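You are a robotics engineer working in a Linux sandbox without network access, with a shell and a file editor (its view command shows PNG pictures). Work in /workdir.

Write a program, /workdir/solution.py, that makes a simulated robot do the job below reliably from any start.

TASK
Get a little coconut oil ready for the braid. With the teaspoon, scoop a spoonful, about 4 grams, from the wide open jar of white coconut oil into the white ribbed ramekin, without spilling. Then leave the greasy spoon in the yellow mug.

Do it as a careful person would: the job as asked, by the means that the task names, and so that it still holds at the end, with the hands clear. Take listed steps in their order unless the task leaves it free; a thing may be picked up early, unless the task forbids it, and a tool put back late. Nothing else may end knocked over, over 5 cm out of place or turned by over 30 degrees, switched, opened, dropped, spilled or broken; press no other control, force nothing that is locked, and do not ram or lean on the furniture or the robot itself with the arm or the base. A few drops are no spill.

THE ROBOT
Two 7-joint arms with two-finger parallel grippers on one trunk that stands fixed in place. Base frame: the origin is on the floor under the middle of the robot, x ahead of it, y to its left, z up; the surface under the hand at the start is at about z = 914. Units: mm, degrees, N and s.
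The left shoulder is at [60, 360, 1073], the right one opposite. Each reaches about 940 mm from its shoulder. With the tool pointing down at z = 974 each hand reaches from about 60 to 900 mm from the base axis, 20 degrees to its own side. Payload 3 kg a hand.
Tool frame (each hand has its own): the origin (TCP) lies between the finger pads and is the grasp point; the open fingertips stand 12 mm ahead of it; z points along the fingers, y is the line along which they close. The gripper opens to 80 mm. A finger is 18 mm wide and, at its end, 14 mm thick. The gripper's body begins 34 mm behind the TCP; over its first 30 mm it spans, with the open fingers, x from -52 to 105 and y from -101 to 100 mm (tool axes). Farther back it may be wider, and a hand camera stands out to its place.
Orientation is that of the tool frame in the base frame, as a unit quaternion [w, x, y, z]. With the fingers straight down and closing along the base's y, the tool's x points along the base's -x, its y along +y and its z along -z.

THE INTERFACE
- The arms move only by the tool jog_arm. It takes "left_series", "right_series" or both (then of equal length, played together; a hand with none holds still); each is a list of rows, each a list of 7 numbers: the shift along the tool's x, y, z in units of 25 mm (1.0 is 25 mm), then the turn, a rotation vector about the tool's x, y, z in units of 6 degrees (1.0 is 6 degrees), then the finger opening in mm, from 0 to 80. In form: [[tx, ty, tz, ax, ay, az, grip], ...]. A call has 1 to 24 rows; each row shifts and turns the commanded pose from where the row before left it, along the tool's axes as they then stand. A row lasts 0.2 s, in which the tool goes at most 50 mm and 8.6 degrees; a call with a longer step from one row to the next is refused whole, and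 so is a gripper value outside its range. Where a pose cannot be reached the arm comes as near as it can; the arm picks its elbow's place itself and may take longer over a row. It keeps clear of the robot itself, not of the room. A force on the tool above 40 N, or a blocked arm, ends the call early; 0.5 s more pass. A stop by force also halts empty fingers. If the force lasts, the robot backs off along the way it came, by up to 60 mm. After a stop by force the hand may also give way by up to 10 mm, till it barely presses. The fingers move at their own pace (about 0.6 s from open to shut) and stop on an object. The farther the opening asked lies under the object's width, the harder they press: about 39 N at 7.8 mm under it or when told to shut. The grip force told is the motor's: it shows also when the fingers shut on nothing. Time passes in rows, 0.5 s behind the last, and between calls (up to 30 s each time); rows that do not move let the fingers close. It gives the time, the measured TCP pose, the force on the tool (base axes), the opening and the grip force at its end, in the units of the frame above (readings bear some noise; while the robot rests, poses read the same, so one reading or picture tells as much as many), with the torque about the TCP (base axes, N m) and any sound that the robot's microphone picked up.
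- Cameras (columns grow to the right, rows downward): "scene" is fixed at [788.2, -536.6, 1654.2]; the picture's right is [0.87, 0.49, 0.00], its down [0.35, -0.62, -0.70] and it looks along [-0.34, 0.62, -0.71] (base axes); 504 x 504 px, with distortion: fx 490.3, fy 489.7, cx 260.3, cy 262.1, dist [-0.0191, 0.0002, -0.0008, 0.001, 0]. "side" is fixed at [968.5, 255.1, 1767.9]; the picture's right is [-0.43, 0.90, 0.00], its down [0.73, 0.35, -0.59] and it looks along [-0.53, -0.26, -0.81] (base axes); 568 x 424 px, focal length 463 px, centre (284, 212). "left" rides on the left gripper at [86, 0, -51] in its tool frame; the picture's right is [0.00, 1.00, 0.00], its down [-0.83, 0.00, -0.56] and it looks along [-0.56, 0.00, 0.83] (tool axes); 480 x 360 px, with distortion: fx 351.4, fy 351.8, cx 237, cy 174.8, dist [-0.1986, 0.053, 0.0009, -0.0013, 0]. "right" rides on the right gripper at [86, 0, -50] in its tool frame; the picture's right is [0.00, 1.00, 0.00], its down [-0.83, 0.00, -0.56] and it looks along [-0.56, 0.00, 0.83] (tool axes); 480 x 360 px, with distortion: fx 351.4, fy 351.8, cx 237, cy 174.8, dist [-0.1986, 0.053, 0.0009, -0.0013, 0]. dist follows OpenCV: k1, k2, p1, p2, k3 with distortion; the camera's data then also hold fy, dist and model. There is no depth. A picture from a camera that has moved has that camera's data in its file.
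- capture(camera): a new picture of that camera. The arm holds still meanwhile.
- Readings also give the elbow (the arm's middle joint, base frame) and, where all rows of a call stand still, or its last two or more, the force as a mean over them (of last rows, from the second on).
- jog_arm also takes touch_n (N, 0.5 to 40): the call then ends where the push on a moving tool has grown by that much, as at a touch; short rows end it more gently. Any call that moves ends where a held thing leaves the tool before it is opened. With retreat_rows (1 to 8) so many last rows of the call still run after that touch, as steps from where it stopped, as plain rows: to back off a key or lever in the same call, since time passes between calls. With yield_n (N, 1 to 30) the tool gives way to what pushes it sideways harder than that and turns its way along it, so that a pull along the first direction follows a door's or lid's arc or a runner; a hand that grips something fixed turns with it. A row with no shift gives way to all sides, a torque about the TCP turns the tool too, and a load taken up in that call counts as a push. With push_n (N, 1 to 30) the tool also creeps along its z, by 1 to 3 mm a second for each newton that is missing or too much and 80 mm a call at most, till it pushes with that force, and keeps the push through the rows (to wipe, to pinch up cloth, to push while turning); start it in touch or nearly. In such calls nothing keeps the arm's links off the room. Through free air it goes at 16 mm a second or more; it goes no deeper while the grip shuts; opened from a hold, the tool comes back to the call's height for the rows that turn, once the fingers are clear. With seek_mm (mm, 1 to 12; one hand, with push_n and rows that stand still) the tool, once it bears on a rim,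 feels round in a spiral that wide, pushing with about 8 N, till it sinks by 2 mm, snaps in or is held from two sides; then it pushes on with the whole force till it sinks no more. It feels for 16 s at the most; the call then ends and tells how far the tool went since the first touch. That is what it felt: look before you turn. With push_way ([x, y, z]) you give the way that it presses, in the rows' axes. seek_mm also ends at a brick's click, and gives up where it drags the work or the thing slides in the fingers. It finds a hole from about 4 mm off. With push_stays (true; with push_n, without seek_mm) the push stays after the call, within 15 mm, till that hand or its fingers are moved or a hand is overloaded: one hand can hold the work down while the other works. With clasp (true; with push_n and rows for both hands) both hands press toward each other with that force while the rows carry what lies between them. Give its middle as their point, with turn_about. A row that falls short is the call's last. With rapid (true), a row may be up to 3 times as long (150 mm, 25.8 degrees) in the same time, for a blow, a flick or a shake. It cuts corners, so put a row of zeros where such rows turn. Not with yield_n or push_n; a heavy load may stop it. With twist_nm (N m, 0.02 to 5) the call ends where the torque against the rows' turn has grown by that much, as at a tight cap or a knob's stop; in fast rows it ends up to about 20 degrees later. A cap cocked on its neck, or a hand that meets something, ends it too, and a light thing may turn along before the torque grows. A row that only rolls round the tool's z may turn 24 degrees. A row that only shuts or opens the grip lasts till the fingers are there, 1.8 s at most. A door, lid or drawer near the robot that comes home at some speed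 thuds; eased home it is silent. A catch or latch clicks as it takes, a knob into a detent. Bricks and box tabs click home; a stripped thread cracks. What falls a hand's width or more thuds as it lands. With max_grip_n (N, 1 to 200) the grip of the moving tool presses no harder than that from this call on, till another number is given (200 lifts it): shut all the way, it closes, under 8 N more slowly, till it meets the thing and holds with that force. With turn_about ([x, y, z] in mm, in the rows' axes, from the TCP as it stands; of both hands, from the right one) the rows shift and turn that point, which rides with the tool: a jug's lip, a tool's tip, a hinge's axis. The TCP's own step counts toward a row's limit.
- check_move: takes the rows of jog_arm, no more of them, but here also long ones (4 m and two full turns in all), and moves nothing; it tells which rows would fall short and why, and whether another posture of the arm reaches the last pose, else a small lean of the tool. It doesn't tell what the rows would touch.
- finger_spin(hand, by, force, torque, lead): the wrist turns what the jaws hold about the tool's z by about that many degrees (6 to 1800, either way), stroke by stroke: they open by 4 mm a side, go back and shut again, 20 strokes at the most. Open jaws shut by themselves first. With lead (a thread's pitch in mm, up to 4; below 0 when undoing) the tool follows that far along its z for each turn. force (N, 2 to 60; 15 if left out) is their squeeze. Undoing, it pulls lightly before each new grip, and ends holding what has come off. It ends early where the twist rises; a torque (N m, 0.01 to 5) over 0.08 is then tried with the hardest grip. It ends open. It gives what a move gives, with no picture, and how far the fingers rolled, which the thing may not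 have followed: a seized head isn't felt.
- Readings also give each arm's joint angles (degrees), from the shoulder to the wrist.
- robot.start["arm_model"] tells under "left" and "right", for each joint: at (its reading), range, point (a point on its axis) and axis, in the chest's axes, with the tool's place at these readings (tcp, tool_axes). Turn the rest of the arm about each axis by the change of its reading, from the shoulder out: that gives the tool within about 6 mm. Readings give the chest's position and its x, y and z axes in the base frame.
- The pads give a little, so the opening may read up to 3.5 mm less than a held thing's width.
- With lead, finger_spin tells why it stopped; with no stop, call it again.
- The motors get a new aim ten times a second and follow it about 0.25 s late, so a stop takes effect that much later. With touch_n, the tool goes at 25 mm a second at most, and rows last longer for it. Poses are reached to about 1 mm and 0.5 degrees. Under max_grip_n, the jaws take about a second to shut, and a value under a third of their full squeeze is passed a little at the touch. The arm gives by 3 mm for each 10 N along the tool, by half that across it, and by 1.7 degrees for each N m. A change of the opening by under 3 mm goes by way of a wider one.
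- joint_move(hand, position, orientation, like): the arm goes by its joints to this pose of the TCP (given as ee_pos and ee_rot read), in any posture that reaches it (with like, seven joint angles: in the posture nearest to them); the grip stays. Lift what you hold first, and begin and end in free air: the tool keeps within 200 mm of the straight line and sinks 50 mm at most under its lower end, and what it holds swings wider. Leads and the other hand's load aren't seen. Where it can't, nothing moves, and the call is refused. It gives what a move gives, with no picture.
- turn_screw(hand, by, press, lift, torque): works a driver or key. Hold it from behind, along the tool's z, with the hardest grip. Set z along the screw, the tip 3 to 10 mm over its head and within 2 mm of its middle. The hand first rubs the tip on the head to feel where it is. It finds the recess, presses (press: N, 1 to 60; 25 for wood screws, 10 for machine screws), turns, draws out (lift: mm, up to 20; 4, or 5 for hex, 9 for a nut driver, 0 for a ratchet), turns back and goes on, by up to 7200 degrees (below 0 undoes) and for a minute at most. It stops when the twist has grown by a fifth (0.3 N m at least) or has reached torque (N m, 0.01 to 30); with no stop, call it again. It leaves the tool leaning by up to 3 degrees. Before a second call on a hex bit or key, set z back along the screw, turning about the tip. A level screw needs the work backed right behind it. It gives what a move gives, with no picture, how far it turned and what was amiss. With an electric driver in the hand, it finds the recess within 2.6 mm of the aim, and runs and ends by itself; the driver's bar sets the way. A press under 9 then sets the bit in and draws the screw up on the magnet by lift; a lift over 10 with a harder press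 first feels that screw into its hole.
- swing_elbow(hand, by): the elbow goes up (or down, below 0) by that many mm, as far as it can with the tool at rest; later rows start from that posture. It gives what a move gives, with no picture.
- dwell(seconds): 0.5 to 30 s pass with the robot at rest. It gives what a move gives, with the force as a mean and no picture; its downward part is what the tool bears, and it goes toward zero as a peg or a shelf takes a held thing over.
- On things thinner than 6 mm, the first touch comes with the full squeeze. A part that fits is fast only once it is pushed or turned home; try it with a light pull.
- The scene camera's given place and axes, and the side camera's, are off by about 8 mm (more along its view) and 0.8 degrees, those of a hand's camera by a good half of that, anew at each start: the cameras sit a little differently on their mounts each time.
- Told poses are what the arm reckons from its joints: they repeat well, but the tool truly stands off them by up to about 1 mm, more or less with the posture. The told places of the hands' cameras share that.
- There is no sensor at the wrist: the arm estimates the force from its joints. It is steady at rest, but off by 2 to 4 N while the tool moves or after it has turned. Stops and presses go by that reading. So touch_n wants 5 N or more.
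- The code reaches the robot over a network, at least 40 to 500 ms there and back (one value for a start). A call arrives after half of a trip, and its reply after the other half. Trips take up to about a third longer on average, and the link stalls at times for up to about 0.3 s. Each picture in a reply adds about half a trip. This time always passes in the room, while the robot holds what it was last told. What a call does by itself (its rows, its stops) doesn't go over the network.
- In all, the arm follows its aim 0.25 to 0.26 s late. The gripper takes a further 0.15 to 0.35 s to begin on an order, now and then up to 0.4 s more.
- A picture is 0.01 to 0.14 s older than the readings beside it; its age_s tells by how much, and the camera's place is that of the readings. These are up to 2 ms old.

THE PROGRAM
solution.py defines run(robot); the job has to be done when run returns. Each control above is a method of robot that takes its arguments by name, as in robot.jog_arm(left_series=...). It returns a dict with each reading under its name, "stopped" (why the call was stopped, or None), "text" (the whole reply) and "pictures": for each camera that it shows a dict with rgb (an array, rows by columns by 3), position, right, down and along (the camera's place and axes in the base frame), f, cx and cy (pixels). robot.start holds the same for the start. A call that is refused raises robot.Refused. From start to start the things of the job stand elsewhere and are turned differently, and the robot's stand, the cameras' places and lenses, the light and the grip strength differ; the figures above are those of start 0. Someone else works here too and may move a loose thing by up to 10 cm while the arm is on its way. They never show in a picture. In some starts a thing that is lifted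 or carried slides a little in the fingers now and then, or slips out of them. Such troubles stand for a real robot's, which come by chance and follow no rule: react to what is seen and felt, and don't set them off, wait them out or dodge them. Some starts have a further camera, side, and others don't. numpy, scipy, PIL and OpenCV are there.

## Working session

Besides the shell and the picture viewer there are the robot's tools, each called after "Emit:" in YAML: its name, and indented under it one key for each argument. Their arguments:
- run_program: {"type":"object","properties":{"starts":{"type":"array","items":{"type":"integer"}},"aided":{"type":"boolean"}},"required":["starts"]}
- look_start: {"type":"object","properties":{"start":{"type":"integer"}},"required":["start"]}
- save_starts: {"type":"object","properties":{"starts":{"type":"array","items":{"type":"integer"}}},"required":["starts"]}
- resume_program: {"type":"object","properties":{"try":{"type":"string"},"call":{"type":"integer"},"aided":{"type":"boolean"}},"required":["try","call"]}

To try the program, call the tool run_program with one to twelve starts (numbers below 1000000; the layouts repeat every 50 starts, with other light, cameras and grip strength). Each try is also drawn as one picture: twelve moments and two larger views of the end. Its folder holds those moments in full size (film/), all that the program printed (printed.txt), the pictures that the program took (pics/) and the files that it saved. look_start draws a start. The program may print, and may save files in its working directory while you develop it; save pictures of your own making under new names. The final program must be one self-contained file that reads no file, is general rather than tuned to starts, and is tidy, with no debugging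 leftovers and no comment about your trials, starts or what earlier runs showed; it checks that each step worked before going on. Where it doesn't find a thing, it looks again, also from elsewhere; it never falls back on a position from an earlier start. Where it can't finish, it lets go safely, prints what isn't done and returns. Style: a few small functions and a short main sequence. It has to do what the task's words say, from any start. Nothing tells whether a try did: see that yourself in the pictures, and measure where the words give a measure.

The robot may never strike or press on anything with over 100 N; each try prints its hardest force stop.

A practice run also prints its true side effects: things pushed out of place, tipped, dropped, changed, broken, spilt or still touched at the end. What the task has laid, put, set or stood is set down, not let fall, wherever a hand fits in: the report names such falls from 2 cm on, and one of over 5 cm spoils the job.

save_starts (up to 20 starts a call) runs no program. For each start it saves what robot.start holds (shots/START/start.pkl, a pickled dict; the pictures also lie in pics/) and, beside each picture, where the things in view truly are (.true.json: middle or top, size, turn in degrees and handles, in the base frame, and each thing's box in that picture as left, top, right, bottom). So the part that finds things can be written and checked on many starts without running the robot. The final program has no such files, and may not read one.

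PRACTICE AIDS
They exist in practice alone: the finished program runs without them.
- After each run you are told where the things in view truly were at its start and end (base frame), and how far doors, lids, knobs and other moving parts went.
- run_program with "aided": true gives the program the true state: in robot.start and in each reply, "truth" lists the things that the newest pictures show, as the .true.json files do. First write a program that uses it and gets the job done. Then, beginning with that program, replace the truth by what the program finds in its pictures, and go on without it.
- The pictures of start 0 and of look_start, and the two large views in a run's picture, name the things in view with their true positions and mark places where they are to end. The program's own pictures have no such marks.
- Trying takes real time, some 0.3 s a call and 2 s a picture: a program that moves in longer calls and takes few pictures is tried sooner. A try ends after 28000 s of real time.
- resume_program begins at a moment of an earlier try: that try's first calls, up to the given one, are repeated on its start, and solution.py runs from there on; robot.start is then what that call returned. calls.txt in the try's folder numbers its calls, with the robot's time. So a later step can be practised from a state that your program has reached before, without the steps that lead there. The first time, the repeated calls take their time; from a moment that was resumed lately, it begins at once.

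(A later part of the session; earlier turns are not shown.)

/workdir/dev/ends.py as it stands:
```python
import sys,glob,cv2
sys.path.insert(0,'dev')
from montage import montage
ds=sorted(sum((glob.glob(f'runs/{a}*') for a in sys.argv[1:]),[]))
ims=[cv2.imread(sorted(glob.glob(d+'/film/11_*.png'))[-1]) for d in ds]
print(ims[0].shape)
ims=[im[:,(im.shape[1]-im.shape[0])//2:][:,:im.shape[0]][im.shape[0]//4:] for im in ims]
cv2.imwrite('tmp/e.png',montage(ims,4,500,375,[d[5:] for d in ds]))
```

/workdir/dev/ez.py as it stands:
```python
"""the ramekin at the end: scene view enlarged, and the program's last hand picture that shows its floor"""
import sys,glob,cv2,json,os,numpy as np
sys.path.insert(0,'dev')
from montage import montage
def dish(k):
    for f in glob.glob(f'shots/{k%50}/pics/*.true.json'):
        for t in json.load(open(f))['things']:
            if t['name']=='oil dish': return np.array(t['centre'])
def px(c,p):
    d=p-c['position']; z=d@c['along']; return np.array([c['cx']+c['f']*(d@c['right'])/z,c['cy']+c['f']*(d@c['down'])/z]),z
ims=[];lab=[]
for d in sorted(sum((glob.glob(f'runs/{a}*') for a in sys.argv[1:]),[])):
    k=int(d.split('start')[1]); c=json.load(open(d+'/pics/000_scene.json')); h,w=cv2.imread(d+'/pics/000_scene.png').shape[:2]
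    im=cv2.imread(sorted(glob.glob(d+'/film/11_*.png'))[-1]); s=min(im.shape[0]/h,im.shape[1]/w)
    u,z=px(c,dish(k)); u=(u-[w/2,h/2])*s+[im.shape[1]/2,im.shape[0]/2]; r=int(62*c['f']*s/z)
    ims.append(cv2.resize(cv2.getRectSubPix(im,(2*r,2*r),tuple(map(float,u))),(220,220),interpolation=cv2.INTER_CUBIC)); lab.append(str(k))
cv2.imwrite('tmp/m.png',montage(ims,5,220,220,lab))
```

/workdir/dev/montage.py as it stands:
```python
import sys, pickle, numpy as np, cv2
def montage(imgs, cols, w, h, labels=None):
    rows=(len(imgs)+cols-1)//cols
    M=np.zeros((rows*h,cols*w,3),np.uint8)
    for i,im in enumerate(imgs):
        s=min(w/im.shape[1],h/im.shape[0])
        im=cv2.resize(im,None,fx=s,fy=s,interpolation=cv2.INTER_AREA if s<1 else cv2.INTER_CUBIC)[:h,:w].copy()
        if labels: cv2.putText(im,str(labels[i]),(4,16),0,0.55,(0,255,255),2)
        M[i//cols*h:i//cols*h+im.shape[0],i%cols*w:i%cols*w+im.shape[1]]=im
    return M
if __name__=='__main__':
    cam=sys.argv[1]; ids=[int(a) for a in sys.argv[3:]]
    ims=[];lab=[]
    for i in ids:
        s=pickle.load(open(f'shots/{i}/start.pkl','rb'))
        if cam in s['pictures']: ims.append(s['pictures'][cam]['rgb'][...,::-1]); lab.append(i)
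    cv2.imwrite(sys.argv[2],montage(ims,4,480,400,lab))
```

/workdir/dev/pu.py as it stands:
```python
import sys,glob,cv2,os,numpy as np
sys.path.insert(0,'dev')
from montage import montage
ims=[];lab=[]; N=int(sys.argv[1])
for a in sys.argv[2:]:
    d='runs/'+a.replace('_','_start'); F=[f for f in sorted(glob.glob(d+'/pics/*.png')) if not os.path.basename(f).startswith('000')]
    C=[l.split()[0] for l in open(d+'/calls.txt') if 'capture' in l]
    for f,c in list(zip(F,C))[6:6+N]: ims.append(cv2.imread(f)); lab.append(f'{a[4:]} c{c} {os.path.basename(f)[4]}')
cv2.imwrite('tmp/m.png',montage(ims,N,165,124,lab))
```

View /workdir/tmp/m.png

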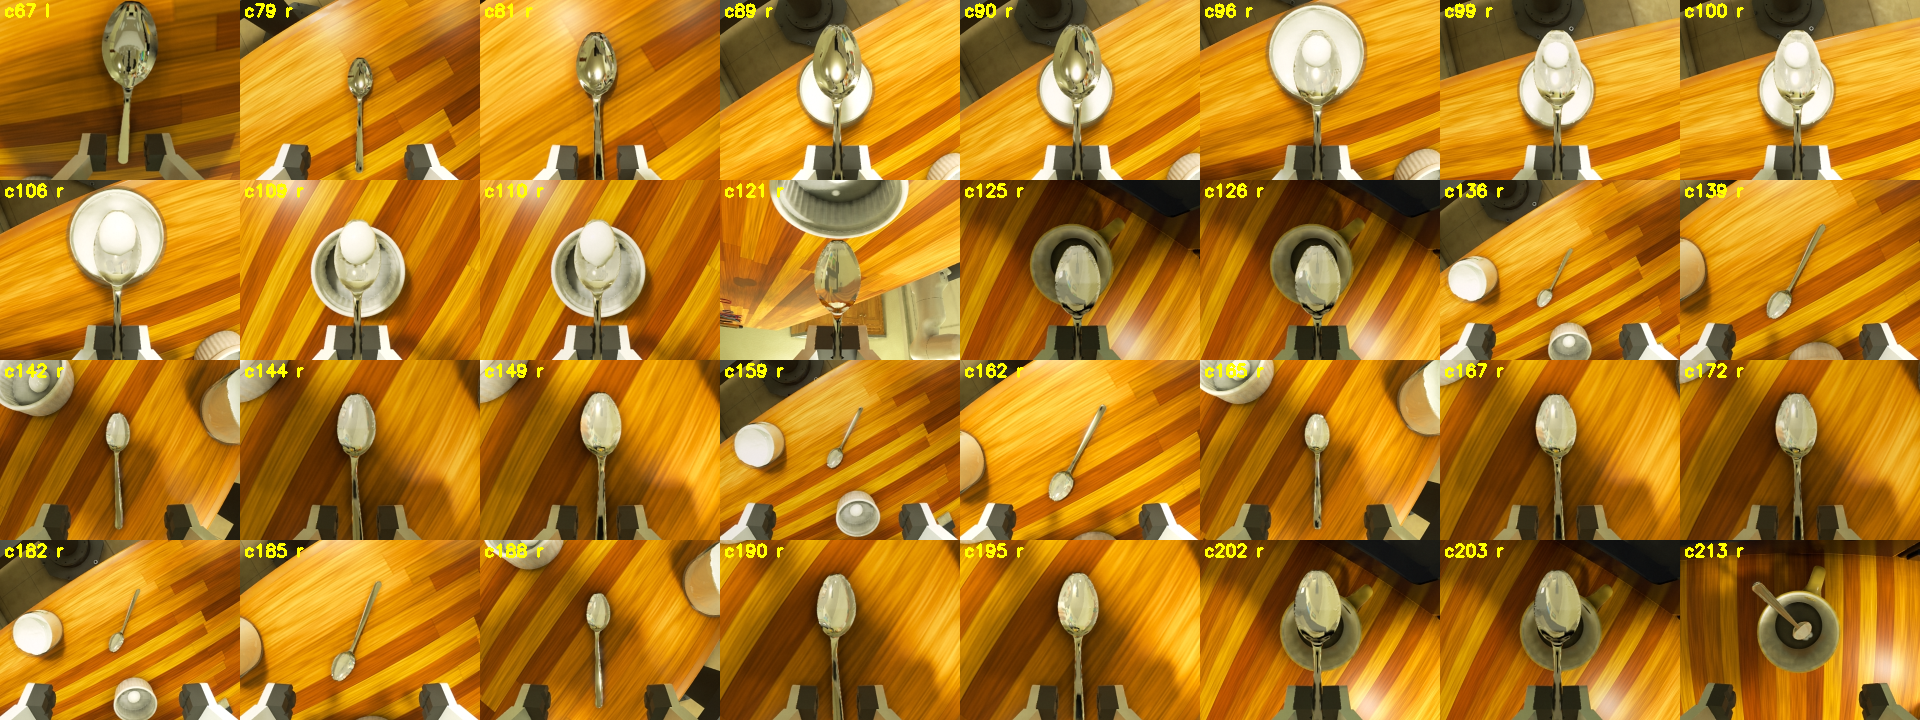

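Emit:
run_program:
  starts: [451031,886054,237600,694152,318859,972417,540774,163528,805985,429349]

```text
start 451031: the program ran to its end; ended at 272 s after 127 calls; force stops 0; side effects: none; picture: runs/084_start451031/film.png
truly, at the start (base frame, mm): teaspoon middle [651.0, 304.0, 921.0], turned 113.0 degrees; coconut oil jar middle [637.0, -116.0, 954.0], turned -164.0 degrees; oil dish middle [733.0, 13.0, 937.0], turned -57.0 degrees; mug middle [800.0, -184.0, 961.0], turned 8.0 degrees; popcorn key middle [545.0, -348.0, 1092.0], slid to -0.0 (shut 0.0, open 2.0); potato key middle [524.0, -348.0, 1092.0], slid to -0.0 (shut 0.0, open 2.0); drink key middle [545.0, -348.0, 1078.0], slid to -0.0 (shut 0.0, open 2.0); plate key middle [524.0, -348.0, 1078.0], slid to -0.0 (shut 0.0, open 2.0); reheat key middle [545.0, -348.0, 1064.0], slid to -0.0 (shut 0.0, open 2.0); soften key middle [524.0, -348.0, 1064.0], slid to -0.0 (shut 0.0, open 2.0); ten second key middle [545.0, -348.0, 1050.0], slid to -0.0 (shut 0.0, open 2.0); thirty second key middle [524.0, -348.0, 1050.0], slid to -0.0 (shut 0.0, open 2.0); one key middle [545.0, -348.0, 1030.0], slid to -0.0 (shut 0.0, open 2.0); two key middle [523.0, -348.0, 1030.0], slid to -0.0 (shut 0.0, open 2.0); four key middle [544.0, -348.0, 1016.0], slid to -0.0 (shut 0.0, open 2.0); microwave door middle [750.0, -361.0, 1055.0], turned to -0.0 degrees (shut 0.0, open 100.0)
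truly, at the end (base frame, mm): teaspoon middle [791.0, -196.0, 980.0], turned 131.0 degrees; coconut oil jar middle [637.0, -116.0, 954.0], turned -164.0 degrees; oil dish middle [733.0, 13.0, 937.0], turned -57.0 degrees; mug middle [800.0, -184.0, 961.0], turned 8.0 degrees; harbour picture middle [413.0, -737.0, 1355.0], turned 180.0 degrees; door release button middle [523.0, -346.0, 956.0], slid to -0.0 (shut 0.0, open 5.0); microwave middle [709.0, -519.0, 1049.0], turned 180.0 degrees
truly, parts that move: popcorn key slides from 0 (shut) to 2 (open) mm: -0 at the start, -0 to -0 on the way, -0 at the end; potato key slides from 0 (shut) to 2 (open) mm: -0 at the start, -0 to -0 on the way, -0 at the end; drink key slides from 0 (shut) to 2 (open) mm: -0 at the start, -0 to -0 on the way, -0 at the end; plate key slides from 0 (shut) to 2 (open) mm: -0 at the start, -0 to -0 on the way, -0 at the end; reheat key slides from 0 (shut) to 2 (open) mm: -0 at the start, -0 to -0 on the way, -0 at the end; soften key slides from 0 (shut) to 2 (open) mm: -0 at the start, -0 to -0 on the way, -0 at the end; ten second key slides from 0 (shut) to 2 (open) mm: -0 at the start, -0 to -0 on the way, -0 at the end; thirty second key slides from 0 (shut) to 2 (open) mm: -0 at the start, -0 to -0 on the way, -0 at the end
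The spoon carries about 4.1 g of oil.
Done: a spoonful of oil in the ramekin.
Done: the spoon in the mug.

start 886054: the program ran to its end; ended at 240 s after 108 calls; force stops 0; side effects: none; picture: runs/084_start886054/film.png
truly, at the start (base frame, mm): teaspoon middle [552.0, 371.0, 921.0], turned -35.0 degrees; coconut oil jar middle [387.0, 11.0, 954.0], turned 87.0 degrees; oil dish middle [565.0, -63.0, 937.0], turned -73.0 degrees; mug middle [680.0, 60.0, 961.0], turned -170.0 degrees; popcorn key middle [495.0, -348.0, 1092.0], slid to -0.0 (shut 0.0, open 2.0); drink key middle [495.0, -348.0, 1078.0], slid to -0.0 (shut 0.0, open 2.0); reheat key middle [495.0, -348.0, 1064.0], slid to -0.0 (shut 0.0, open 2.0); ten second key middle [495.0, -348.0, 1050.0], slid to -0.0 (shut 0.0, open 2.0); microwave door middle [700.0, -361.0, 1055.0], turned to -0.0 degrees (shut 0.0, open 100.0); start key middle [452.0, -348.0, 985.0], slid to -0.0 (shut 0.0, open 2.0); door release button middle [473.0, -346.0, 956.0], slid to -0.0 (shut 0.0, open 5.0); hair lock middle [810.0, 706.0, 1222.0]; hair lock middle [810.0, 717.0, 1218.0]; microwave middle [659.0, -519.0, 1049.0], turned 180.0 degrees; hair lock middle [810.0, 728.0, 1214.0]; hair lock middle [810.0, 739.0, 1213.0]
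truly, at the end (base frame, mm): teaspoon middle [699.0, 77.0, 980.0], turned -91.0 degrees; coconut oil jar middle [387.0, 11.0, 954.0], turned 87.0 degrees; oil dish middle [565.0, -63.0, 937.0], turned -73.0 degrees; mug middle [680.0, 60.0, 961.0], turned -170.0 degrees; start key middle [452.0, -348.0, 985.0], slid to -0.0 (shut 0.0, open 2.0); door release button middle [473.0, -346.0, 956.0], slid to -0.0 (shut 0.0, open 5.0); microwave middle [659.0, -519.0, 1049.0], turned 180.0 degrees; microwave door middle [700.0, -361.0, 1055.0], turned to -0.0 degrees (shut 0.0, open 100.0)
truly, parts that move: popcorn key slides from 0 (shut) to 2 (open) mm: -0 at the start, -0 to -0 on the way, -0 at the end; drink key slides from 0 (shut) to 2 (open) mm: -0 at the start, -0 to -0 on the way, -0 at the end; reheat key slides from 0 (shut) to 2 (open) mm: -0 at the start, -0 to -0 on the way, -0 at the end; ten second key slides from 0 (shut) to 2 (open) mm: -0 at the start, -0 to -0 on the way, -0 at the end; microwave door turns from 0 (shut) to 100 (open) degrees: -0 at the start, -0 to -0 on the way, -0 at the end; start key slides from 0 (shut) to 2 (open) mm: -0 at the start, -0 to -0 on the way, -0 at the end; door release button slides from 0 (shut) to 5 (open) mm: -0 at the start, -0 to -0 on the way, -0 at the end; potato key slides from 0 (shut) to 2 (open) mm: -0 at the start, -0 to -0 on the way, -0 at the end
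The spoon carries about 3.6 g of oil.
Done: a spoonful of oil in the ramekin.
Done: the spoon in the mug.

start 237600: the program ran to its end; ended at 290 s after 139 calls; force stops 0; side effects: none; picture: runs/084_start237600/film.png
truly, at the start (base frame, mm): teaspoon middle [614.0, 263.0, 921.0], turned -166.0 degrees; coconut oil jar middle [437.0, -127.0, 954.0], turned 156.0 degrees; oil dish middle [645.0, -184.0, 937.0], turned 72.0 degrees; mug middle [769.0, -40.0, 961.0], turned -62.0 degrees; pizza key middle [503.0, -398.0, 1092.0], slid to -0.0 (shut 0.0, open 2.0); potato key middle [524.0, -398.0, 1092.0], slid to -0.0 (shut 0.0, open 2.0); popcorn key middle [545.0, -398.0, 1092.0], slid to -0.0 (shut 0.0, open 2.0); veg key middle [503.0, -398.0, 1078.0], slid to -0.0 (shut 0.0, open 2.0); plate key middle [524.0, -398.0, 1078.0], slid to -0.0 (shut 0.0, open 2.0); drink key middle [545.0, -398.0, 1078.0], slid to -0.0 (shut 0.0, open 2.0); melt key middle [502.0, -398.0, 1064.0], slid to -0.0 (shut 0.0, open 2.0); soften key middle [524.0, -398.0, 1064.0], slid to -0.0 (shut 0.0, open 2.0); reheat key middle [545.0, -398.0, 1064.0], slid to -0.0 (shut 0.0, open 2.0); one minute key middle [502.0, -398.0, 1050.0], slid to -0.0 (shut 0.0, open 2.0); thirty second key middle [524.0, -398.0, 1050.0], slid to -0.0 (shut 0.0, open 2.0); ten second key middle [545.0, -398.0, 1050.0], slid to -0.0 (shut 0.0, open 2.0)
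truly, at the end (base frame, mm): teaspoon middle [770.0, -15.0, 980.0], turned -140.0 degrees; coconut oil jar middle [437.0, -127.0, 954.0], turned 156.0 degrees; oil dish middle [645.0, -184.0, 937.0], turned 72.0 degrees; mug middle [769.0, -40.0, 961.0], turned -62.0 degrees; pizza key middle [503.0, -398.0, 1092.0], slid to -0.0 (shut 0.0, open 2.0); veg key middle [503.0, -398.0, 1078.0], slid to -0.0 (shut 0.0, open 2.0); potato key middle [524.0, -398.0, 1092.0], slid to -0.0 (shut 0.0, open 2.0); melt key middle [502.0, -398.0, 1064.0], slid to -0.0 (shut 0.0, open 2.0); plate key middle [524.0, -398.0, 1078.0], slid to -0.0 (shut 0.0, open 2.0); popcorn key middle [545.0, -398.0, 1092.0], slid to -0.0 (shut 0.0, open 2.0); one minute key middle [502.0, -398.0, 1050.0], slid to -0.0 (shut 0.0, open 2.0); soften key middle [524.0, -398.0, 1064.0], slid to -0.0 (shut 0.0, open 2.0); drink key middle [545.0, -398.0, 1078.0], slid to -0.0 (shut 0.0, open 2.0); thirty second key middle [524.0, -398.0, 1050.0], slid to -0.0 (shut 0.0, open 2.0); reheat key middle [545.0, -398.0, 1064.0], slid to -0.0 (shut 0.0, open 2.0); ten second key middle [545.0, -398.0, 1050.0], slid to -0.0 (shut 0.0, open 2.0)
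truly, parts that move: pizza key slides from 0 (shut) to 2 (open) mm: -0 at the start, -0 to -0 on the way, -0 at the end; potato key slides from 0 (shut) to 2 (open) mm: -0 at the start, -0 to -0 on the way, -0 at the end; popcorn key slides from 0 (shut) to 2 (open) mm: -0 at the start, -0 to -0 on the way, -0 at the end; veg key slides from 0 (shut) to 2 (open) mm: -0 at the start, -0 to -0 on the way, -0 at the end; plate key slides from 0 (shut) to 2 (open) mm: -0 at the start, -0 to -0 on the way, -0 at the end; drink key slides from 0 (shut) to 2 (open) mm: -0 at the start, -0 to -0 on the way, -0 at the end; melt key slides from 0 (shut) to 2 (open) mm: -0 at the start, -0 to -0 on the way, -0 at the end; soften key slides from 0 (shut) to 2 (open) mm: -0 at the start, -0 to -0 on the way, -0 at the end
The spoon carries about 4.4 g of oil.
Done: a spoonful of oil in the ramekin.
Done: the spoon in the mug.

start 694152: the program ran to its end; ended at 219 s after 101 calls; force stops 0; side effects: none; picture: runs/084_start694152/film.png
truly, at the start (base frame, mm): teaspoon middle [467.0, 276.0, 921.0], turned 50.0 degrees; coconut oil jar middle [645.0, 59.0, 954.0], turned 109.0 degrees; oil dish middle [628.0, -73.0, 937.0], turned 137.0 degrees; mug middle [654.0, -219.0, 961.0], turned -63.0 degrees; pizza key middle [503.0, -348.0, 1092.0], slid to -0.0 (shut 0.0, open 2.0); potato key middle [524.0, -348.0, 1092.0], slid to -0.0 (shut 0.0, open 2.0); popcorn key middle [545.0, -348.0, 1092.0], slid to -0.0 (shut 0.0, open 2.0); veg key middle [503.0, -348.0, 1078.0], slid to -0.0 (shut 0.0, open 2.0); plate key middle [524.0, -348.0, 1078.0], slid to -0.0 (shut 0.0, open 2.0); drink key middle [545.0, -348.0, 1078.0], slid to -0.0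 (shut 0.0, open 2.0); melt key middle [502.0, -348.0, 1064.0], slid to -0.0 (shut 0.0, open 2.0); soften key middle [524.0, -348.0, 1064.0], slid to -0.0 (shut 0.0, open 2.0); reheat key middle [545.0, -348.0, 1064.0], slid to -0.0 (shut 0.0, open 2.0); one minute key middle [502.0, -348.0, 1050.0], slid to -0.0 (shut 0.0, open 2.0); thirty second key middle [524.0, -348.0, 1050.0], slid to -0.0 (shut 0.0, open 2.0); ten second key middle [545.0, -348.0, 1050.0], slid to -0.0 (shut 0.0, open 2.0)
truly, at the end (base frame, mm): teaspoon middle [653.0, -216.0, 981.0], turned 121.0 degrees; coconut oil jar middle [645.0, 59.0, 954.0], turned 109.0 degrees; oil dish middle [628.0, -73.0, 937.0], turned 137.0 degrees; mug middle [654.0, -219.0, 961.0], turned -63.0 degrees; pizza key middle [503.0, -348.0, 1092.0], slid to -0.0 (shut 0.0, open 2.0); veg key middle [503.0, -348.0, 1078.0], slid to -0.0 (shut 0.0, open 2.0); potato key middle [524.0, -348.0, 1092.0], slid to -0.0 (shut 0.0, open 2.0); melt key middle [502.0, -348.0, 1064.0], slid to -0.0 (shut 0.0, open 2.0); plate key middle [524.0, -348.0, 1078.0], slid to -0.0 (shut 0.0, open 2.0); popcorn key middle [545.0, -348.0, 1092.0], slid to -0.0 (shut 0.0, open 2.0); one minute key middle [502.0, -348.0, 1050.0], slid to -0.0 (shut 0.0, open 2.0); soften key middle [524.0, -348.0, 1064.0], slid to -0.0 (shut 0.0, open 2.0); drink key middle [545.0, -348.0, 1078.0], slid to -0.0 (shut 0.0, open 2.0); thirty second key middle [524.0, -348.0, 1050.0], slid to -0.0 (shut 0.0, open 2.0); reheat key middle [545.0, -348.0, 1064.0], slid to -0.0 (shut 0.0, open 2.0); ten second key middle [545.0, -348.0, 1050.0], slid to -0.0 (shut 0.0, open 2.0)
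truly, parts that move: pizza key slides from 0 (shut) to 2 (open) mm: -0 at the start, -0 to -0 on the way, -0 at the end; potato key slides from 0 (shut) to 2 (open) mm: -0 at the start, -0 to -0 on the way, -0 at the end; popcorn key slides from 0 (shut) to 2 (open) mm: -0 at the start, -0 to -0 on the way, -0 at the end; veg key slides from 0 (shut) to 2 (open) mm: -0 at the start, -0 to -0 on the way, -0 at the end; plate key slides from 0 (shut) to 2 (open) mm: -0 at the start, -0 to -0 on the way, -0 at the end; drink key slides from 0 (shut) to 2 (open) mm: -0 at the start, -0 to -0 on the way, -0 at the end; melt key slides from 0 (shut) to 2 (open) mm: -0 at the start, -0 to -0 on the way, -0 at the end; soften key slides from 0 (shut) to 2 (open) mm: -0 at the start, -0 to -0 on the way, -0 at the end
The spoon carries about 4.3 g of oil.
Done: a spoonful of oil in the ramekin.
Done: the spoon in the mug.

start 318859: the program ran to its end; ended at 194 s after 75 calls; force stops 0; side effects: none; picture: runs/084_start318859/film.png
truly, at the start (base frame, mm): teaspoon middle [581.0, 320.0, 921.0], turned 25.0 degrees; coconut oil jar middle [443.0, -182.0, 954.0], turned -37.0 degrees; oil dish middle [539.0, -17.0, 937.0], turned 68.0 degrees; mug middle [772.0, -142.0, 961.0], turned -95.0 degrees; popcorn key middle [545.0, -398.0, 1092.0], slid to -0.0 (shut 0.0, open 2.0); potato key middle [524.0, -398.0, 1092.0], slid to -0.0 (shut 0.0, open 2.0); pizza key middle [503.0, -398.0, 1092.0], slid to -0.0 (shut 0.0, open 2.0); drink key middle [545.0, -398.0, 1078.0], slid to -0.0 (shut 0.0, open 2.0); plate key middle [524.0, -398.0, 1078.0], slid to -0.0 (shut 0.0, open 2.0); veg key middle [503.0, -398.0, 1078.0], slid to -0.0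 (shut 0.0, open 2.0); reheat key middle [545.0, -398.0, 1064.0], slid to -0.0 (shut 0.0, open 2.0); soften key middle [524.0, -398.0, 1064.0], slid to -0.0 (shut 0.0, open 2.0); melt key middle [503.0, -398.0, 1064.0], slid to -0.0 (shut 0.0, open 2.0); ten second key middle [545.0, -398.0, 1050.0], slid to -0.0 (shut 0.0, open 2.0); thirty second key middle [524.0, -398.0, 1050.0], slid to -0.0 (shut 0.0, open 2.0); one minute key middle [503.0, -398.0, 1050.0], slid to -0.0 (shut 0.0, open 2.0)
truly, at the end (base frame, mm): teaspoon middle [782.0, -111.0, 981.0], turned -121.0 degrees; coconut oil jar middle [443.0, -182.0, 954.0], turned -37.0 degrees; oil dish middle [539.0, -17.0, 937.0], turned 68.0 degrees; mug middle [772.0, -142.0, 961.0], turned -95.0 degrees; pizza key middle [503.0, -398.0, 1092.0], slid to -0.0 (shut 0.0, open 2.0); veg key middle [503.0, -398.0, 1078.0], slid to -0.0 (shut 0.0, open 2.0); potato key middle [524.0, -398.0, 1092.0], slid to -0.0 (shut 0.0, open 2.0); melt key middle [503.0, -398.0, 1064.0], slid to -0.0 (shut 0.0, open 2.0); plate key middle [524.0, -398.0, 1078.0], slid to -0.0 (shut 0.0, open 2.0); popcorn key middle [545.0, -398.0, 1092.0], slid to -0.0 (shut 0.0, open 2.0); one minute key middle [503.0, -398.0, 1050.0], slid to -0.0 (shut 0.0, open 2.0); soften key middle [524.0, -398.0, 1064.0], slid to -0.0 (shut 0.0, open 2.0); drink key middle [545.0, -398.0, 1078.0], slid to -0.0 (shut 0.0, open 2.0); thirty second key middle [524.0, -398.0, 1050.0], slid to -0.0 (shut 0.0, open 2.0); reheat key middle [545.0, -398.0, 1064.0], slid to -0.0 (shut 0.0, open 2.0); ten second key middle [545.0, -398.0, 1050.0], slid to -0.0 (shut 0.0, open 2.0)
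truly, parts that move: popcorn key slides from 0 (shut) to 2 (open) mm: -0 at the start, -0 to -0 on the way, -0 at the end; potato key slides from 0 (shut) to 2 (open) mm: -0 at the start, -0 to -0 on the way, -0 at the end; pizza key slides from 0 (shut) to 2 (open) mm: -0 at the start, -0 to -0 on the way, -0 at the end; drink key slides from 0 (shut) to 2 (open) mm: -0 at the start, -0 to -0 on the way, -0 at the end; plate key slides from 0 (shut) to 2 (open) mm: -0 at the start, -0 to -0 on the way, -0 at the end; veg key slides from 0 (shut) to 2 (open) mm: -0 at the start, -0 to -0 on the way, -0 at the end; reheat key slides from 0 (shut) to 2 (open) mm: -0 at the start, -0 to -0 on the way, -0 at the end; soften key slides from 0 (shut) to 2 (open) mm: -0 at the start, -0 to -0 on the way, -0 at the end
The spoon carries about 3.5 g of oil.
Done: a spoonful of oil in the ramekin.
Done: the spoon in the mug.

start 972417: the program ran to its end; ended at 216 s after 87 calls; force stops 0; side effects: none; picture: runs/084_start972417/film.png
truly, at the start (base frame, mm): teaspoon middle [559.0, 113.0, 921.0], turned 143.0 degrees; coconut oil jar middle [517.0, -37.0, 954.0], turned 46.0 degrees; oil dish middle [778.0, -56.0, 937.0], turned -126.0 degrees; mug middle [817.0, -269.0, 961.0], turned 137.0 degrees; pizza key middle [553.0, -398.0, 1092.0], slid to -0.0 (shut 0.0, open 2.0); potato key middle [574.0, -398.0, 1092.0], slid to -0.0 (shut 0.0, open 2.0); veg key middle [553.0, -398.0, 1078.0], slid to -0.0 (shut 0.0, open 2.0); popcorn key middle [595.0, -398.0, 1092.0], slid to -0.0 (shut 0.0, open 2.0); plate key middle [574.0, -398.0, 1078.0], slid to -0.0 (shut 0.0, open 2.0); melt key middle [552.0, -398.0, 1064.0], slid to -0.0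 (shut 0.0, open 2.0); drink key middle [595.0, -398.0, 1078.0], slid to -0.0 (shut 0.0, open 2.0); soften key middle [574.0, -398.0, 1064.0], slid to -0.0 (shut 0.0, open 2.0); one minute key middle [552.0, -398.0, 1050.0], slid to -0.0 (shut 0.0, open 2.0); reheat key middle [595.0, -398.0, 1064.0], slid to -0.0 (shut 0.0, open 2.0); thirty second key middle [574.0, -398.0, 1050.0], slid to -0.0 (shut 0.0, open 2.0); ten second key middle [595.0, -398.0, 1050.0], slid to -0.0 (shut 0.0, open 2.0)
truly, at the end (base frame, mm): teaspoon middle [838.0, -290.0, 980.0], turned 133.0 degrees; coconut oil jar middle [517.0, -37.0, 954.0], turned 46.0 degrees; oil dish middle [778.0, -56.0, 937.0], turned -126.0 degrees; mug middle [817.0, -269.0, 961.0], turned 137.0 degrees; veg key middle [553.0, -398.0, 1078.0], slid to -0.0 (shut 0.0, open 2.0); potato key middle [574.0, -398.0, 1092.0], slid to -0.0 (shut 0.0, open 2.0); plate key middle [574.0, -398.0, 1078.0], slid to -0.0 (shut 0.0, open 2.0); one minute key middle [552.0, -398.0, 1050.0], slid to -0.0 (shut 0.0, open 2.0); popcorn key middle [595.0, -398.0, 1092.0], slid to -0.0 (shut 0.0, open 2.0); soften key middle [574.0, -398.0, 1064.0], slid to -0.0 (shut 0.0, open 2.0); drink key middle [595.0, -398.0, 1078.0], slid to -0.0 (shut 0.0, open 2.0); reheat key middle [595.0, -398.0, 1064.0], slid to -0.0 (shut 0.0, open 2.0); start key middle [552.0, -398.0, 985.0], slid to -0.0 (shut 0.0, open 2.0); stop key middle [594.0, -398.0, 985.0], slid to -0.0 (shut 0.0, open 2.0); door release button middle [573.0, -396.0, 956.0], slid to -0.0 (shut 0.0, open 5.0)
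truly, parts that move: pizza key slides from 0 (shut) to 2 (open) mm: -0 at the start, -0 to -0 on the way, -0 at the end; potato key slides from 0 (shut) to 2 (open) mm: -0 at the start, -0 to -0 on the way, -0 at the end; veg key slides from 0 (shut) to 2 (open) mm: -0 at the start, -0 to -0 on the way, -0 at the end; popcorn key slides from 0 (shut) to 2 (open) mm: -0 at the start, -0 to -0 on the way, -0 at the end; plate key slides from 0 (shut) to 2 (open) mm: -0 at the start, -0 to -0 on the way, -0 at the end; melt key slides from 0 (shut) to 2 (open) mm: -0 at the start, -0 to -0 on the way, -0 at the end; drink key slides from 0 (shut) to 2 (open) mm: -0 at the start, -0 to -0 on the way, -0 at the end; soften key slides from 0 (shut) to 2 (open) mm: -0 at the start, -0 to -0 on the way, -0 at the end
The spoon carries about 4.2 g of oil.
Done: a spoonful of oil in the ramekin.
Done: the spoon in the mug.

start 540774: the program ran to its end; ended at 147 s after 66 calls; force stops 0; side effects: none; picture: runs/084_start540774/film.png
truly, at the start (base frame, mm): teaspoon middle [501.0, -3.0, 921.0], turned 123.0 degrees; coconut oil jar middle [537.0, -162.0, 954.0], turned 179.0 degrees; oil dish middle [669.0, -49.0, 937.0], turned -10.0 degrees; mug middle [587.0, -291.0, 961.0], turned 2.0 degrees; pizza key middle [503.0, -448.0, 1092.0], slid to -0.0 (shut 0.0, open 2.0); potato key middle [524.0, -448.0, 1092.0], slid to -0.0 (shut 0.0, open 2.0); veg key middle [503.0, -448.0, 1078.0], slid to -0.0 (shut 0.0, open 2.0); popcorn key middle [545.0, -448.0, 1092.0], slid to -0.0 (shut 0.0, open 2.0); plate key middle [524.0, -448.0, 1078.0], slid to -0.0 (shut 0.0, open 2.0); melt key middle [502.0, -448.0, 1064.0], slid to -0.0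 (shut 0.0, open 2.0); drink key middle [545.0, -448.0, 1078.0], slid to -0.0 (shut 0.0, open 2.0); soften key middle [524.0, -448.0, 1064.0], slid to -0.0 (shut 0.0, open 2.0); one minute key middle [502.0, -448.0, 1050.0], slid to -0.0 (shut 0.0, open 2.0); reheat key middle [545.0, -448.0, 1064.0], slid to -0.0 (shut 0.0, open 2.0); thirty second key middle [524.0, -448.0, 1050.0], slid to -0.0 (shut 0.0, open 2.0); ten second key middle [545.0, -448.0, 1050.0], slid to -0.0 (shut 0.0, open 2.0)
truly, at the end (base frame, mm): teaspoon middle [579.0, -300.0, 980.0], turned 139.0 degrees; coconut oil jar middle [537.0, -162.0, 954.0], turned 179.0 degrees; oil dish middle [669.0, -49.0, 937.0], turned -10.0 degrees; mug middle [587.0, -291.0, 961.0], turned 2.0 degrees; pizza key middle [503.0, -448.0, 1092.0], slid to -0.0 (shut 0.0, open 2.0); veg key middle [503.0, -448.0, 1078.0], slid to -0.0 (shut 0.0, open 2.0); potato key middle [524.0, -448.0, 1092.0], slid to -0.0 (shut 0.0, open 2.0); melt key middle [502.0, -448.0, 1064.0], slid to -0.0 (shut 0.0, open 2.0); plate key middle [524.0, -448.0, 1078.0], slid to -0.0 (shut 0.0, open 2.0); popcorn key middle [545.0, -448.0, 1092.0], slid to -0.0 (shut 0.0, open 2.0); one minute key middle [502.0, -448.0, 1050.0], slid to -0.0 (shut 0.0, open 2.0); soften key middle [524.0, -448.0, 1064.0], slid to -0.0 (shut 0.0, open 2.0); drink key middle [545.0, -448.0, 1078.0], slid to -0.0 (shut 0.0, open 2.0); reheat key middle [545.0, -448.0, 1064.0], slid to -0.0 (shut 0.0, open 2.0); ten second key middle [545.0, -448.0, 1050.0], slid to -0.0 (shut 0.0, open 2.0); one key middle [545.0, -448.0, 1030.0], slid to -0.0 (shut 0.0, open 2.0)
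truly, parts that move: pizza key slides from 0 (shut) to 2 (open) mm: -0 at the start, -0 to -0 on the way, -0 at the end; potato key slides from 0 (shut) to 2 (open) mm: -0 at the start, -0 to -0 on the way, -0 at the end; veg key slides from 0 (shut) to 2 (open) mm: -0 at the start, -0 to -0 on the way, -0 at the end; popcorn key slides from 0 (shut) to 2 (open) mm: -0 at the start, -0 to -0 on the way, -0 at the end; plate key slides from 0 (shut) to 2 (open) mm: -0 at the start, -0 to -0 on the way, -0 at the end; melt key slides from 0 (shut) to 2 (open) mm: -0 at the start, -0 to -0 on the way, -0 at the end; drink key slides from 0 (shut) to 2 (open) mm: -0 at the start, -0 to -0 on the way, -0 at the end; soften key slides from 0 (shut) to 2 (open) mm: -0 at the start, -0 to -0 on the way, -0 at the end
The spoon carries about 4.2 g of oil.
Done: a spoonful of oil in the ramekin.
Done: the spoon in the mug.

start 163528: the program ran to its end; ended at 220 s after 103 calls; force stops 0; side effects: none; picture: runs/084_start163528/film.png
truly, at the start (base frame, mm): teaspoon middle [503.0, 372.0, 921.0], turned -137.0 degrees; coconut oil jar middle [466.0, -42.0, 954.0], turned 48.0 degrees; oil dish middle [600.0, -190.0, 937.0], turned 26.0 degrees; mug middle [743.0, -350.0, 961.0], turned -56.0 degrees; popcorn key middle [495.0, -448.0, 1092.0], slid to -0.0 (shut 0.0, open 2.0); plate key middle [474.0, -448.0, 1078.0], slid to -0.0 (shut 0.0, open 2.0); drink key middle [495.0, -448.0, 1078.0], slid to -0.0 (shut 0.0, open 2.0); soften key middle [474.0, -448.0, 1064.0], slid to -0.0 (shut 0.0, open 2.0); melt key middle [452.0, -448.0, 1064.0], slid to -0.0 (shut 0.0, open 2.0); reheat key middle [495.0, -448.0, 1064.0], slid to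 -0.0 (shut 0.0, open 2.0); thirty second key middle [474.0, -448.0, 1050.0], slid to -0.0 (shut 0.0, open 2.0); one minute key middle [452.0, -448.0, 1050.0], slid to -0.0 (shut 0.0, open 2.0); ten second key middle [495.0, -448.0, 1050.0], slid to -0.0 (shut 0.0, open 2.0); two key middle [473.0, -448.0, 1030.0], slid to -0.0 (shut 0.0, open 2.0); three key middle [452.0, -448.0, 1030.0], slid to -0.0 (shut 0.0, open 2.0); one key middle [495.0, -448.0, 1030.0], slid to -0.0 (shut 0.0, open 2.0)
truly, at the end (base frame, mm): teaspoon middle [740.0, -347.0, 981.0], turned 121.0 degrees; coconut oil jar middle [466.0, -42.0, 954.0], turned 48.0 degrees; oil dish middle [600.0, -190.0, 937.0], turned 26.0 degrees; mug middle [743.0, -350.0, 961.0], turned -56.0 degrees; pizza key middle [453.0, -448.0, 1092.0], slid to -0.0 (shut 0.0, open 2.0); potato key middle [474.0, -448.0, 1092.0], slid to -0.0 (shut 0.0, open 2.0); veg key middle [453.0, -448.0, 1078.0], slid to -0.0 (shut 0.0, open 2.0); plate key middle [474.0, -448.0, 1078.0], slid to -0.0 (shut 0.0, open 2.0); popcorn key middle [495.0, -448.0, 1092.0], slid to -0.0 (shut 0.0, open 2.0); melt key middle [452.0, -448.0, 1064.0], slid to -0.0 (shut 0.0, open 2.0); drink key middle [495.0, -448.0, 1078.0], slid to -0.0 (shut 0.0, open 2.0); soften key middle [474.0, -448.0, 1064.0], slid to -0.0 (shut 0.0, open 2.0); one minute key middle [452.0, -448.0, 1050.0], slid to -0.0 (shut 0.0, open 2.0); reheat key middle [495.0, -448.0, 1064.0], slid to -0.0 (shut 0.0, open 2.0); start key middle [452.0, -448.0, 985.0], slid to -0.0 (shut 0.0, open 2.0); stop key middle [494.0, -448.0, 985.0], slid to -0.0 (shut 0.0, open 2.0)
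truly, parts that move: popcorn key slides from 0 (shut) to 2 (open) mm: -0 at the start, -0 to -0 on the way, -0 at the end; plate key slides from 0 (shut) to 2 (open) mm: -0 at the start, -0 to -0 on the way, -0 at the end; drink key slides from 0 (shut) to 2 (open) mm: -0 at the start, -0 to -0 on the way, -0 at the end; soften key slides from 0 (shut) to 2 (open) mm: -0 at the start, -0 to -0 on the way, -0 at the end; melt key slides from 0 (shut) to 2 (open) mm: -0 at the start, -0 to -0 on the way, -0 at the end; reheat key slides from 0 (shut) to 2 (open) mm: -0 at the start, -0 to -0 on the way, -0 at the end; thirty second key slides from 0 (shut) to 2 (open) mm: -0 at the start, -0 to -0 on the way, -0 at the end; one minute key slides from 0 (shut) to 2 (open) mm: -0 at the start, -0 to -0 on the way, -0 at the end
The spoon carries about 4.4 g of oil.
Done: a spoonful of oil in the ramekin.
Done: the spoon in the mug.

start 805985: the program ran to its end; ended at 187 s after 88 calls; force stops 0; side effects: none; picture: runs/084_start805985/film.png
truly, at the start (base frame, mm): teaspoon middle [584.0, 266.0, 921.0], turned 123.0 degrees; coconut oil jar middle [515.0, -63.0, 954.0], turned -52.0 degrees; oil dish middle [660.0, -207.0, 937.0], turned -142.0 degrees; mug middle [798.0, -369.0, 961.0], turned -27.0 degrees; potato key middle [574.0, -448.0, 1092.0], slid to -0.0 (shut 0.0, open 2.0); popcorn key middle [595.0, -448.0, 1092.0], slid to -0.0 (shut 0.0, open 2.0); pizza key middle [553.0, -448.0, 1092.0], slid to -0.0 (shut 0.0, open 2.0); plate key middle [574.0, -448.0, 1078.0], slid to -0.0 (shut 0.0, open 2.0); drink key middle [595.0, -448.0, 1078.0], slid to -0.0 (shut 0.0, open 2.0); veg key middle [553.0, -448.0, 1078.0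], slid to -0.0 (shut 0.0, open 2.0); soften key middle [574.0, -448.0, 1064.0], slid to -0.0 (shut 0.0, open 2.0); reheat key middle [595.0, -448.0, 1064.0], slid to -0.0 (shut 0.0, open 2.0); melt key middle [553.0, -448.0, 1064.0], slid to -0.0 (shut 0.0, open 2.0); thirty second key middle [574.0, -448.0, 1050.0], slid to -0.0 (shut 0.0, open 2.0); ten second key middle [595.0, -448.0, 1050.0], slid to -0.0 (shut 0.0, open 2.0); one minute key middle [553.0, -448.0, 1050.0], slid to -0.0 (shut 0.0, open 2.0)
truly, at the end (base frame, mm): teaspoon middle [789.0, -372.0, 981.0], turned 122.0 degrees; coconut oil jar middle [515.0, -63.0, 954.0], turned -52.0 degrees; oil dish middle [660.0, -207.0, 937.0], turned -142.0 degrees; mug middle [798.0, -369.0, 961.0], turned -27.0 degrees; pizza key middle [553.0, -448.0, 1092.0], slid to -0.0 (shut 0.0, open 2.0); veg key middle [553.0, -448.0, 1078.0], slid to -0.0 (shut 0.0, open 2.0); potato key middle [574.0, -448.0, 1092.0], slid to -0.0 (shut 0.0, open 2.0); popcorn key middle [595.0, -448.0, 1092.0], slid to -0.0 (shut 0.0, open 2.0); door release button middle [574.0, -446.0, 956.0], slid to -0.0 (shut 0.0, open 5.0)
truly, parts that move: potato key slides from 0 (shut) to 2 (open) mm: -0 at the start, -0 to -0 on the way, -0 at the end; popcorn key slides from 0 (shut) to 2 (open) mm: -0 at the start, -0 to -0 on the way, -0 at the end; pizza key slides from 0 (shut) to 2 (open) mm: -0 at the start, -0 to -0 on the way, -0 at the end; plate key slides from 0 (shut) to 2 (open) mm: -0 at the start, -0 to -0 on the way, -0 at the end; drink key slides from 0 (shut) to 2 (open) mm: -0 at the start, -0 to -0 on the way, -0 at the end; veg key slides from 0 (shut) to 2 (open) mm: -0 at the start, -0 to -0 on the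 way, -0 at the end; soften key slides from 0 (shut) to 2 (open) mm: -0 at the start, -0 to -0 on the way, -0 at the end; reheat key slides from 0 (shut) to 2 (open) mm: -0 at the start, -0 to -0 on the way, -0 at the end
The spoon carries about 4.4 g of oil.
Done: a spoonful of oil in the ramekin.
Done: the spoon in the mug.

start 429349: the program ran to its end; ended at 245 s after 108 calls; force stops 0; side effects: none; picture: runs/084_start429349/film.png
truly, at the start (base frame, mm): teaspoon middle [551.0, 175.0, 921.0], turned -117.0 degrees; coconut oil jar middle [572.0, -99.0, 954.0], turned 117.0 degrees; oil dish middle [778.0, -26.0, 937.0], turned 100.0 degrees; mug middle [667.0, -280.0, 961.0], turned -165.0 degrees; pizza key middle [503.0, -398.0, 1092.0], slid to -0.0 (shut 0.0, open 2.0); potato key middle [524.0, -398.0, 1092.0], slid to -0.0 (shut 0.0, open 2.0); popcorn key middle [545.0, -398.0, 1092.0], slid to -0.0 (shut 0.0, open 2.0); veg key middle [503.0, -398.0, 1078.0], slid to -0.0 (shut 0.0, open 2.0); plate key middle [524.0, -398.0, 1078.0], slid to -0.0 (shut 0.0, open 2.0); drink key middle [545.0, -398.0, 1078.0], slid to -0.0 (shut 0.0, open 2.0); melt key middle [502.0, -398.0, 1064.0], slid to -0.0 (shut 0.0, open 2.0); soften key middle [524.0, -398.0, 1064.0], slid to -0.0 (shut 0.0, open 2.0); reheat key middle [545.0, -398.0, 1064.0], slid to -0.0 (shut 0.0, open 2.0); one minute key middle [502.0, -398.0, 1050.0], slid to -0.0 (shut 0.0, open 2.0); thirty second key middle [524.0, -398.0, 1050.0], slid to -0.0 (shut 0.0, open 2.0); ten second key middle [545.0, -398.0, 1050.0], slid to -0.0 (shut 0.0, open 2.0)
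truly, at the end (base frame, mm): teaspoon middle [694.0, -286.0, 981.0], turned 130.0 degrees; coconut oil jar middle [572.0, -99.0, 954.0], turned 117.0 degrees; oil dish middle [778.0, -26.0, 937.0], turned 100.0 degrees; mug middle [667.0, -280.0, 961.0], turned -165.0 degrees; pizza key middle [503.0, -398.0, 1092.0], slid to -0.0 (shut 0.0, open 2.0); veg key middle [503.0, -398.0, 1078.0], slid to -0.0 (shut 0.0, open 2.0); potato key middle [524.0, -398.0, 1092.0], slid to -0.0 (shut 0.0, open 2.0); melt key middle [502.0, -398.0, 1064.0], slid to -0.0 (shut 0.0, open 2.0); plate key middle [524.0, -398.0, 1078.0], slid to -0.0 (shut 0.0, open 2.0); popcorn key middle [545.0, -398.0, 1092.0], slid to -0.0 (shut 0.0, open 2.0); one minute key middle [502.0, -398.0, 1050.0], slid to -0.0 (shut 0.0, open 2.0); soften key middle [524.0, -398.0, 1064.0], slid to -0.0 (shut 0.0, open 2.0); drink key middle [545.0, -398.0, 1078.0], slid to -0.0 (shut 0.0, open 2.0); thirty second key middle [524.0, -398.0, 1050.0], slid to -0.0 (shut 0.0, open 2.0); reheat key middle [545.0, -398.0, 1064.0], slid to -0.0 (shut 0.0, open 2.0); ten second key middle [545.0, -398.0, 1050.0], slid to -0.0 (shut 0.0, open 2.0)
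truly, parts that move: pizza key slides from 0 (shut) to 2 (open) mm: -0 at the start, -0 to -0 on the way, -0 at the end; potato key slides from 0 (shut) to 2 (open) mm: -0 at the start, -0 to -0 on the way, -0 at the end; popcorn key slides from 0 (shut) to 2 (open) mm: -0 at the start, -0 to -0 on the way, -0 at the end; veg key slides from 0 (shut) to 2 (open) mm: -0 at the start, -0 to -0 on the way, -0 at the end; plate key slides from 0 (shut) to 2 (open) mm: -0 at the start, -0 to -0 on the way, -0 at the end; drink key slides from 0 (shut) to 2 (open) mm: -0 at the start, -0 to -0 on the way, -0 at the end; melt key slides from 0 (shut) to 2 (open) mm: -0 at the start, -0 to -0 on the way, -0 at the end; soften key slides from 0 (shut) to 2 (open) mm: -0 at the start, -0 to -0 on the way, -0 at the end
The spoon carries about 4.4 g of oil.
Done: a spoonful of oil in the ramekin.
Done: the spoon in the mug.
```

```bash
cd /workdir; python dev/ez.py 084; cp tmp/m.png tmp/z.png; python dev/ends.py 084; python dev/pu.py 12 $(ls -d runs/084_* | sed 's#runs/##; s#start##'); for d in runs/084_*; do echo $d calls $(wc -l < $d/calls.txt) dips $(grep dwell $d/calls.txt | cut -d' ' -f1); done; cmp solution.py tmp/solution_final_c.py && cmp solution.py runs/084_start451031/solution.py && echo same
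```

```text
(400, 640, 3)
runs/084_start163528 calls 103 dips 72
runs/084_start237600 calls 139 dips 102 112
runs/084_start318859 calls 75 dips 40 50
runs/084_start429349 calls 108 dips 74
runs/084_start451031 calls 127 dips 86 100
runs/084_start540774 calls 66 dips 41
runs/084_start694152 calls 101 dips 72
runs/084_start805985 calls 88 dips 61
runs/084_start886054 calls 108 dips 73 83
runs/084_start972417 calls 87 dips 52
same
```

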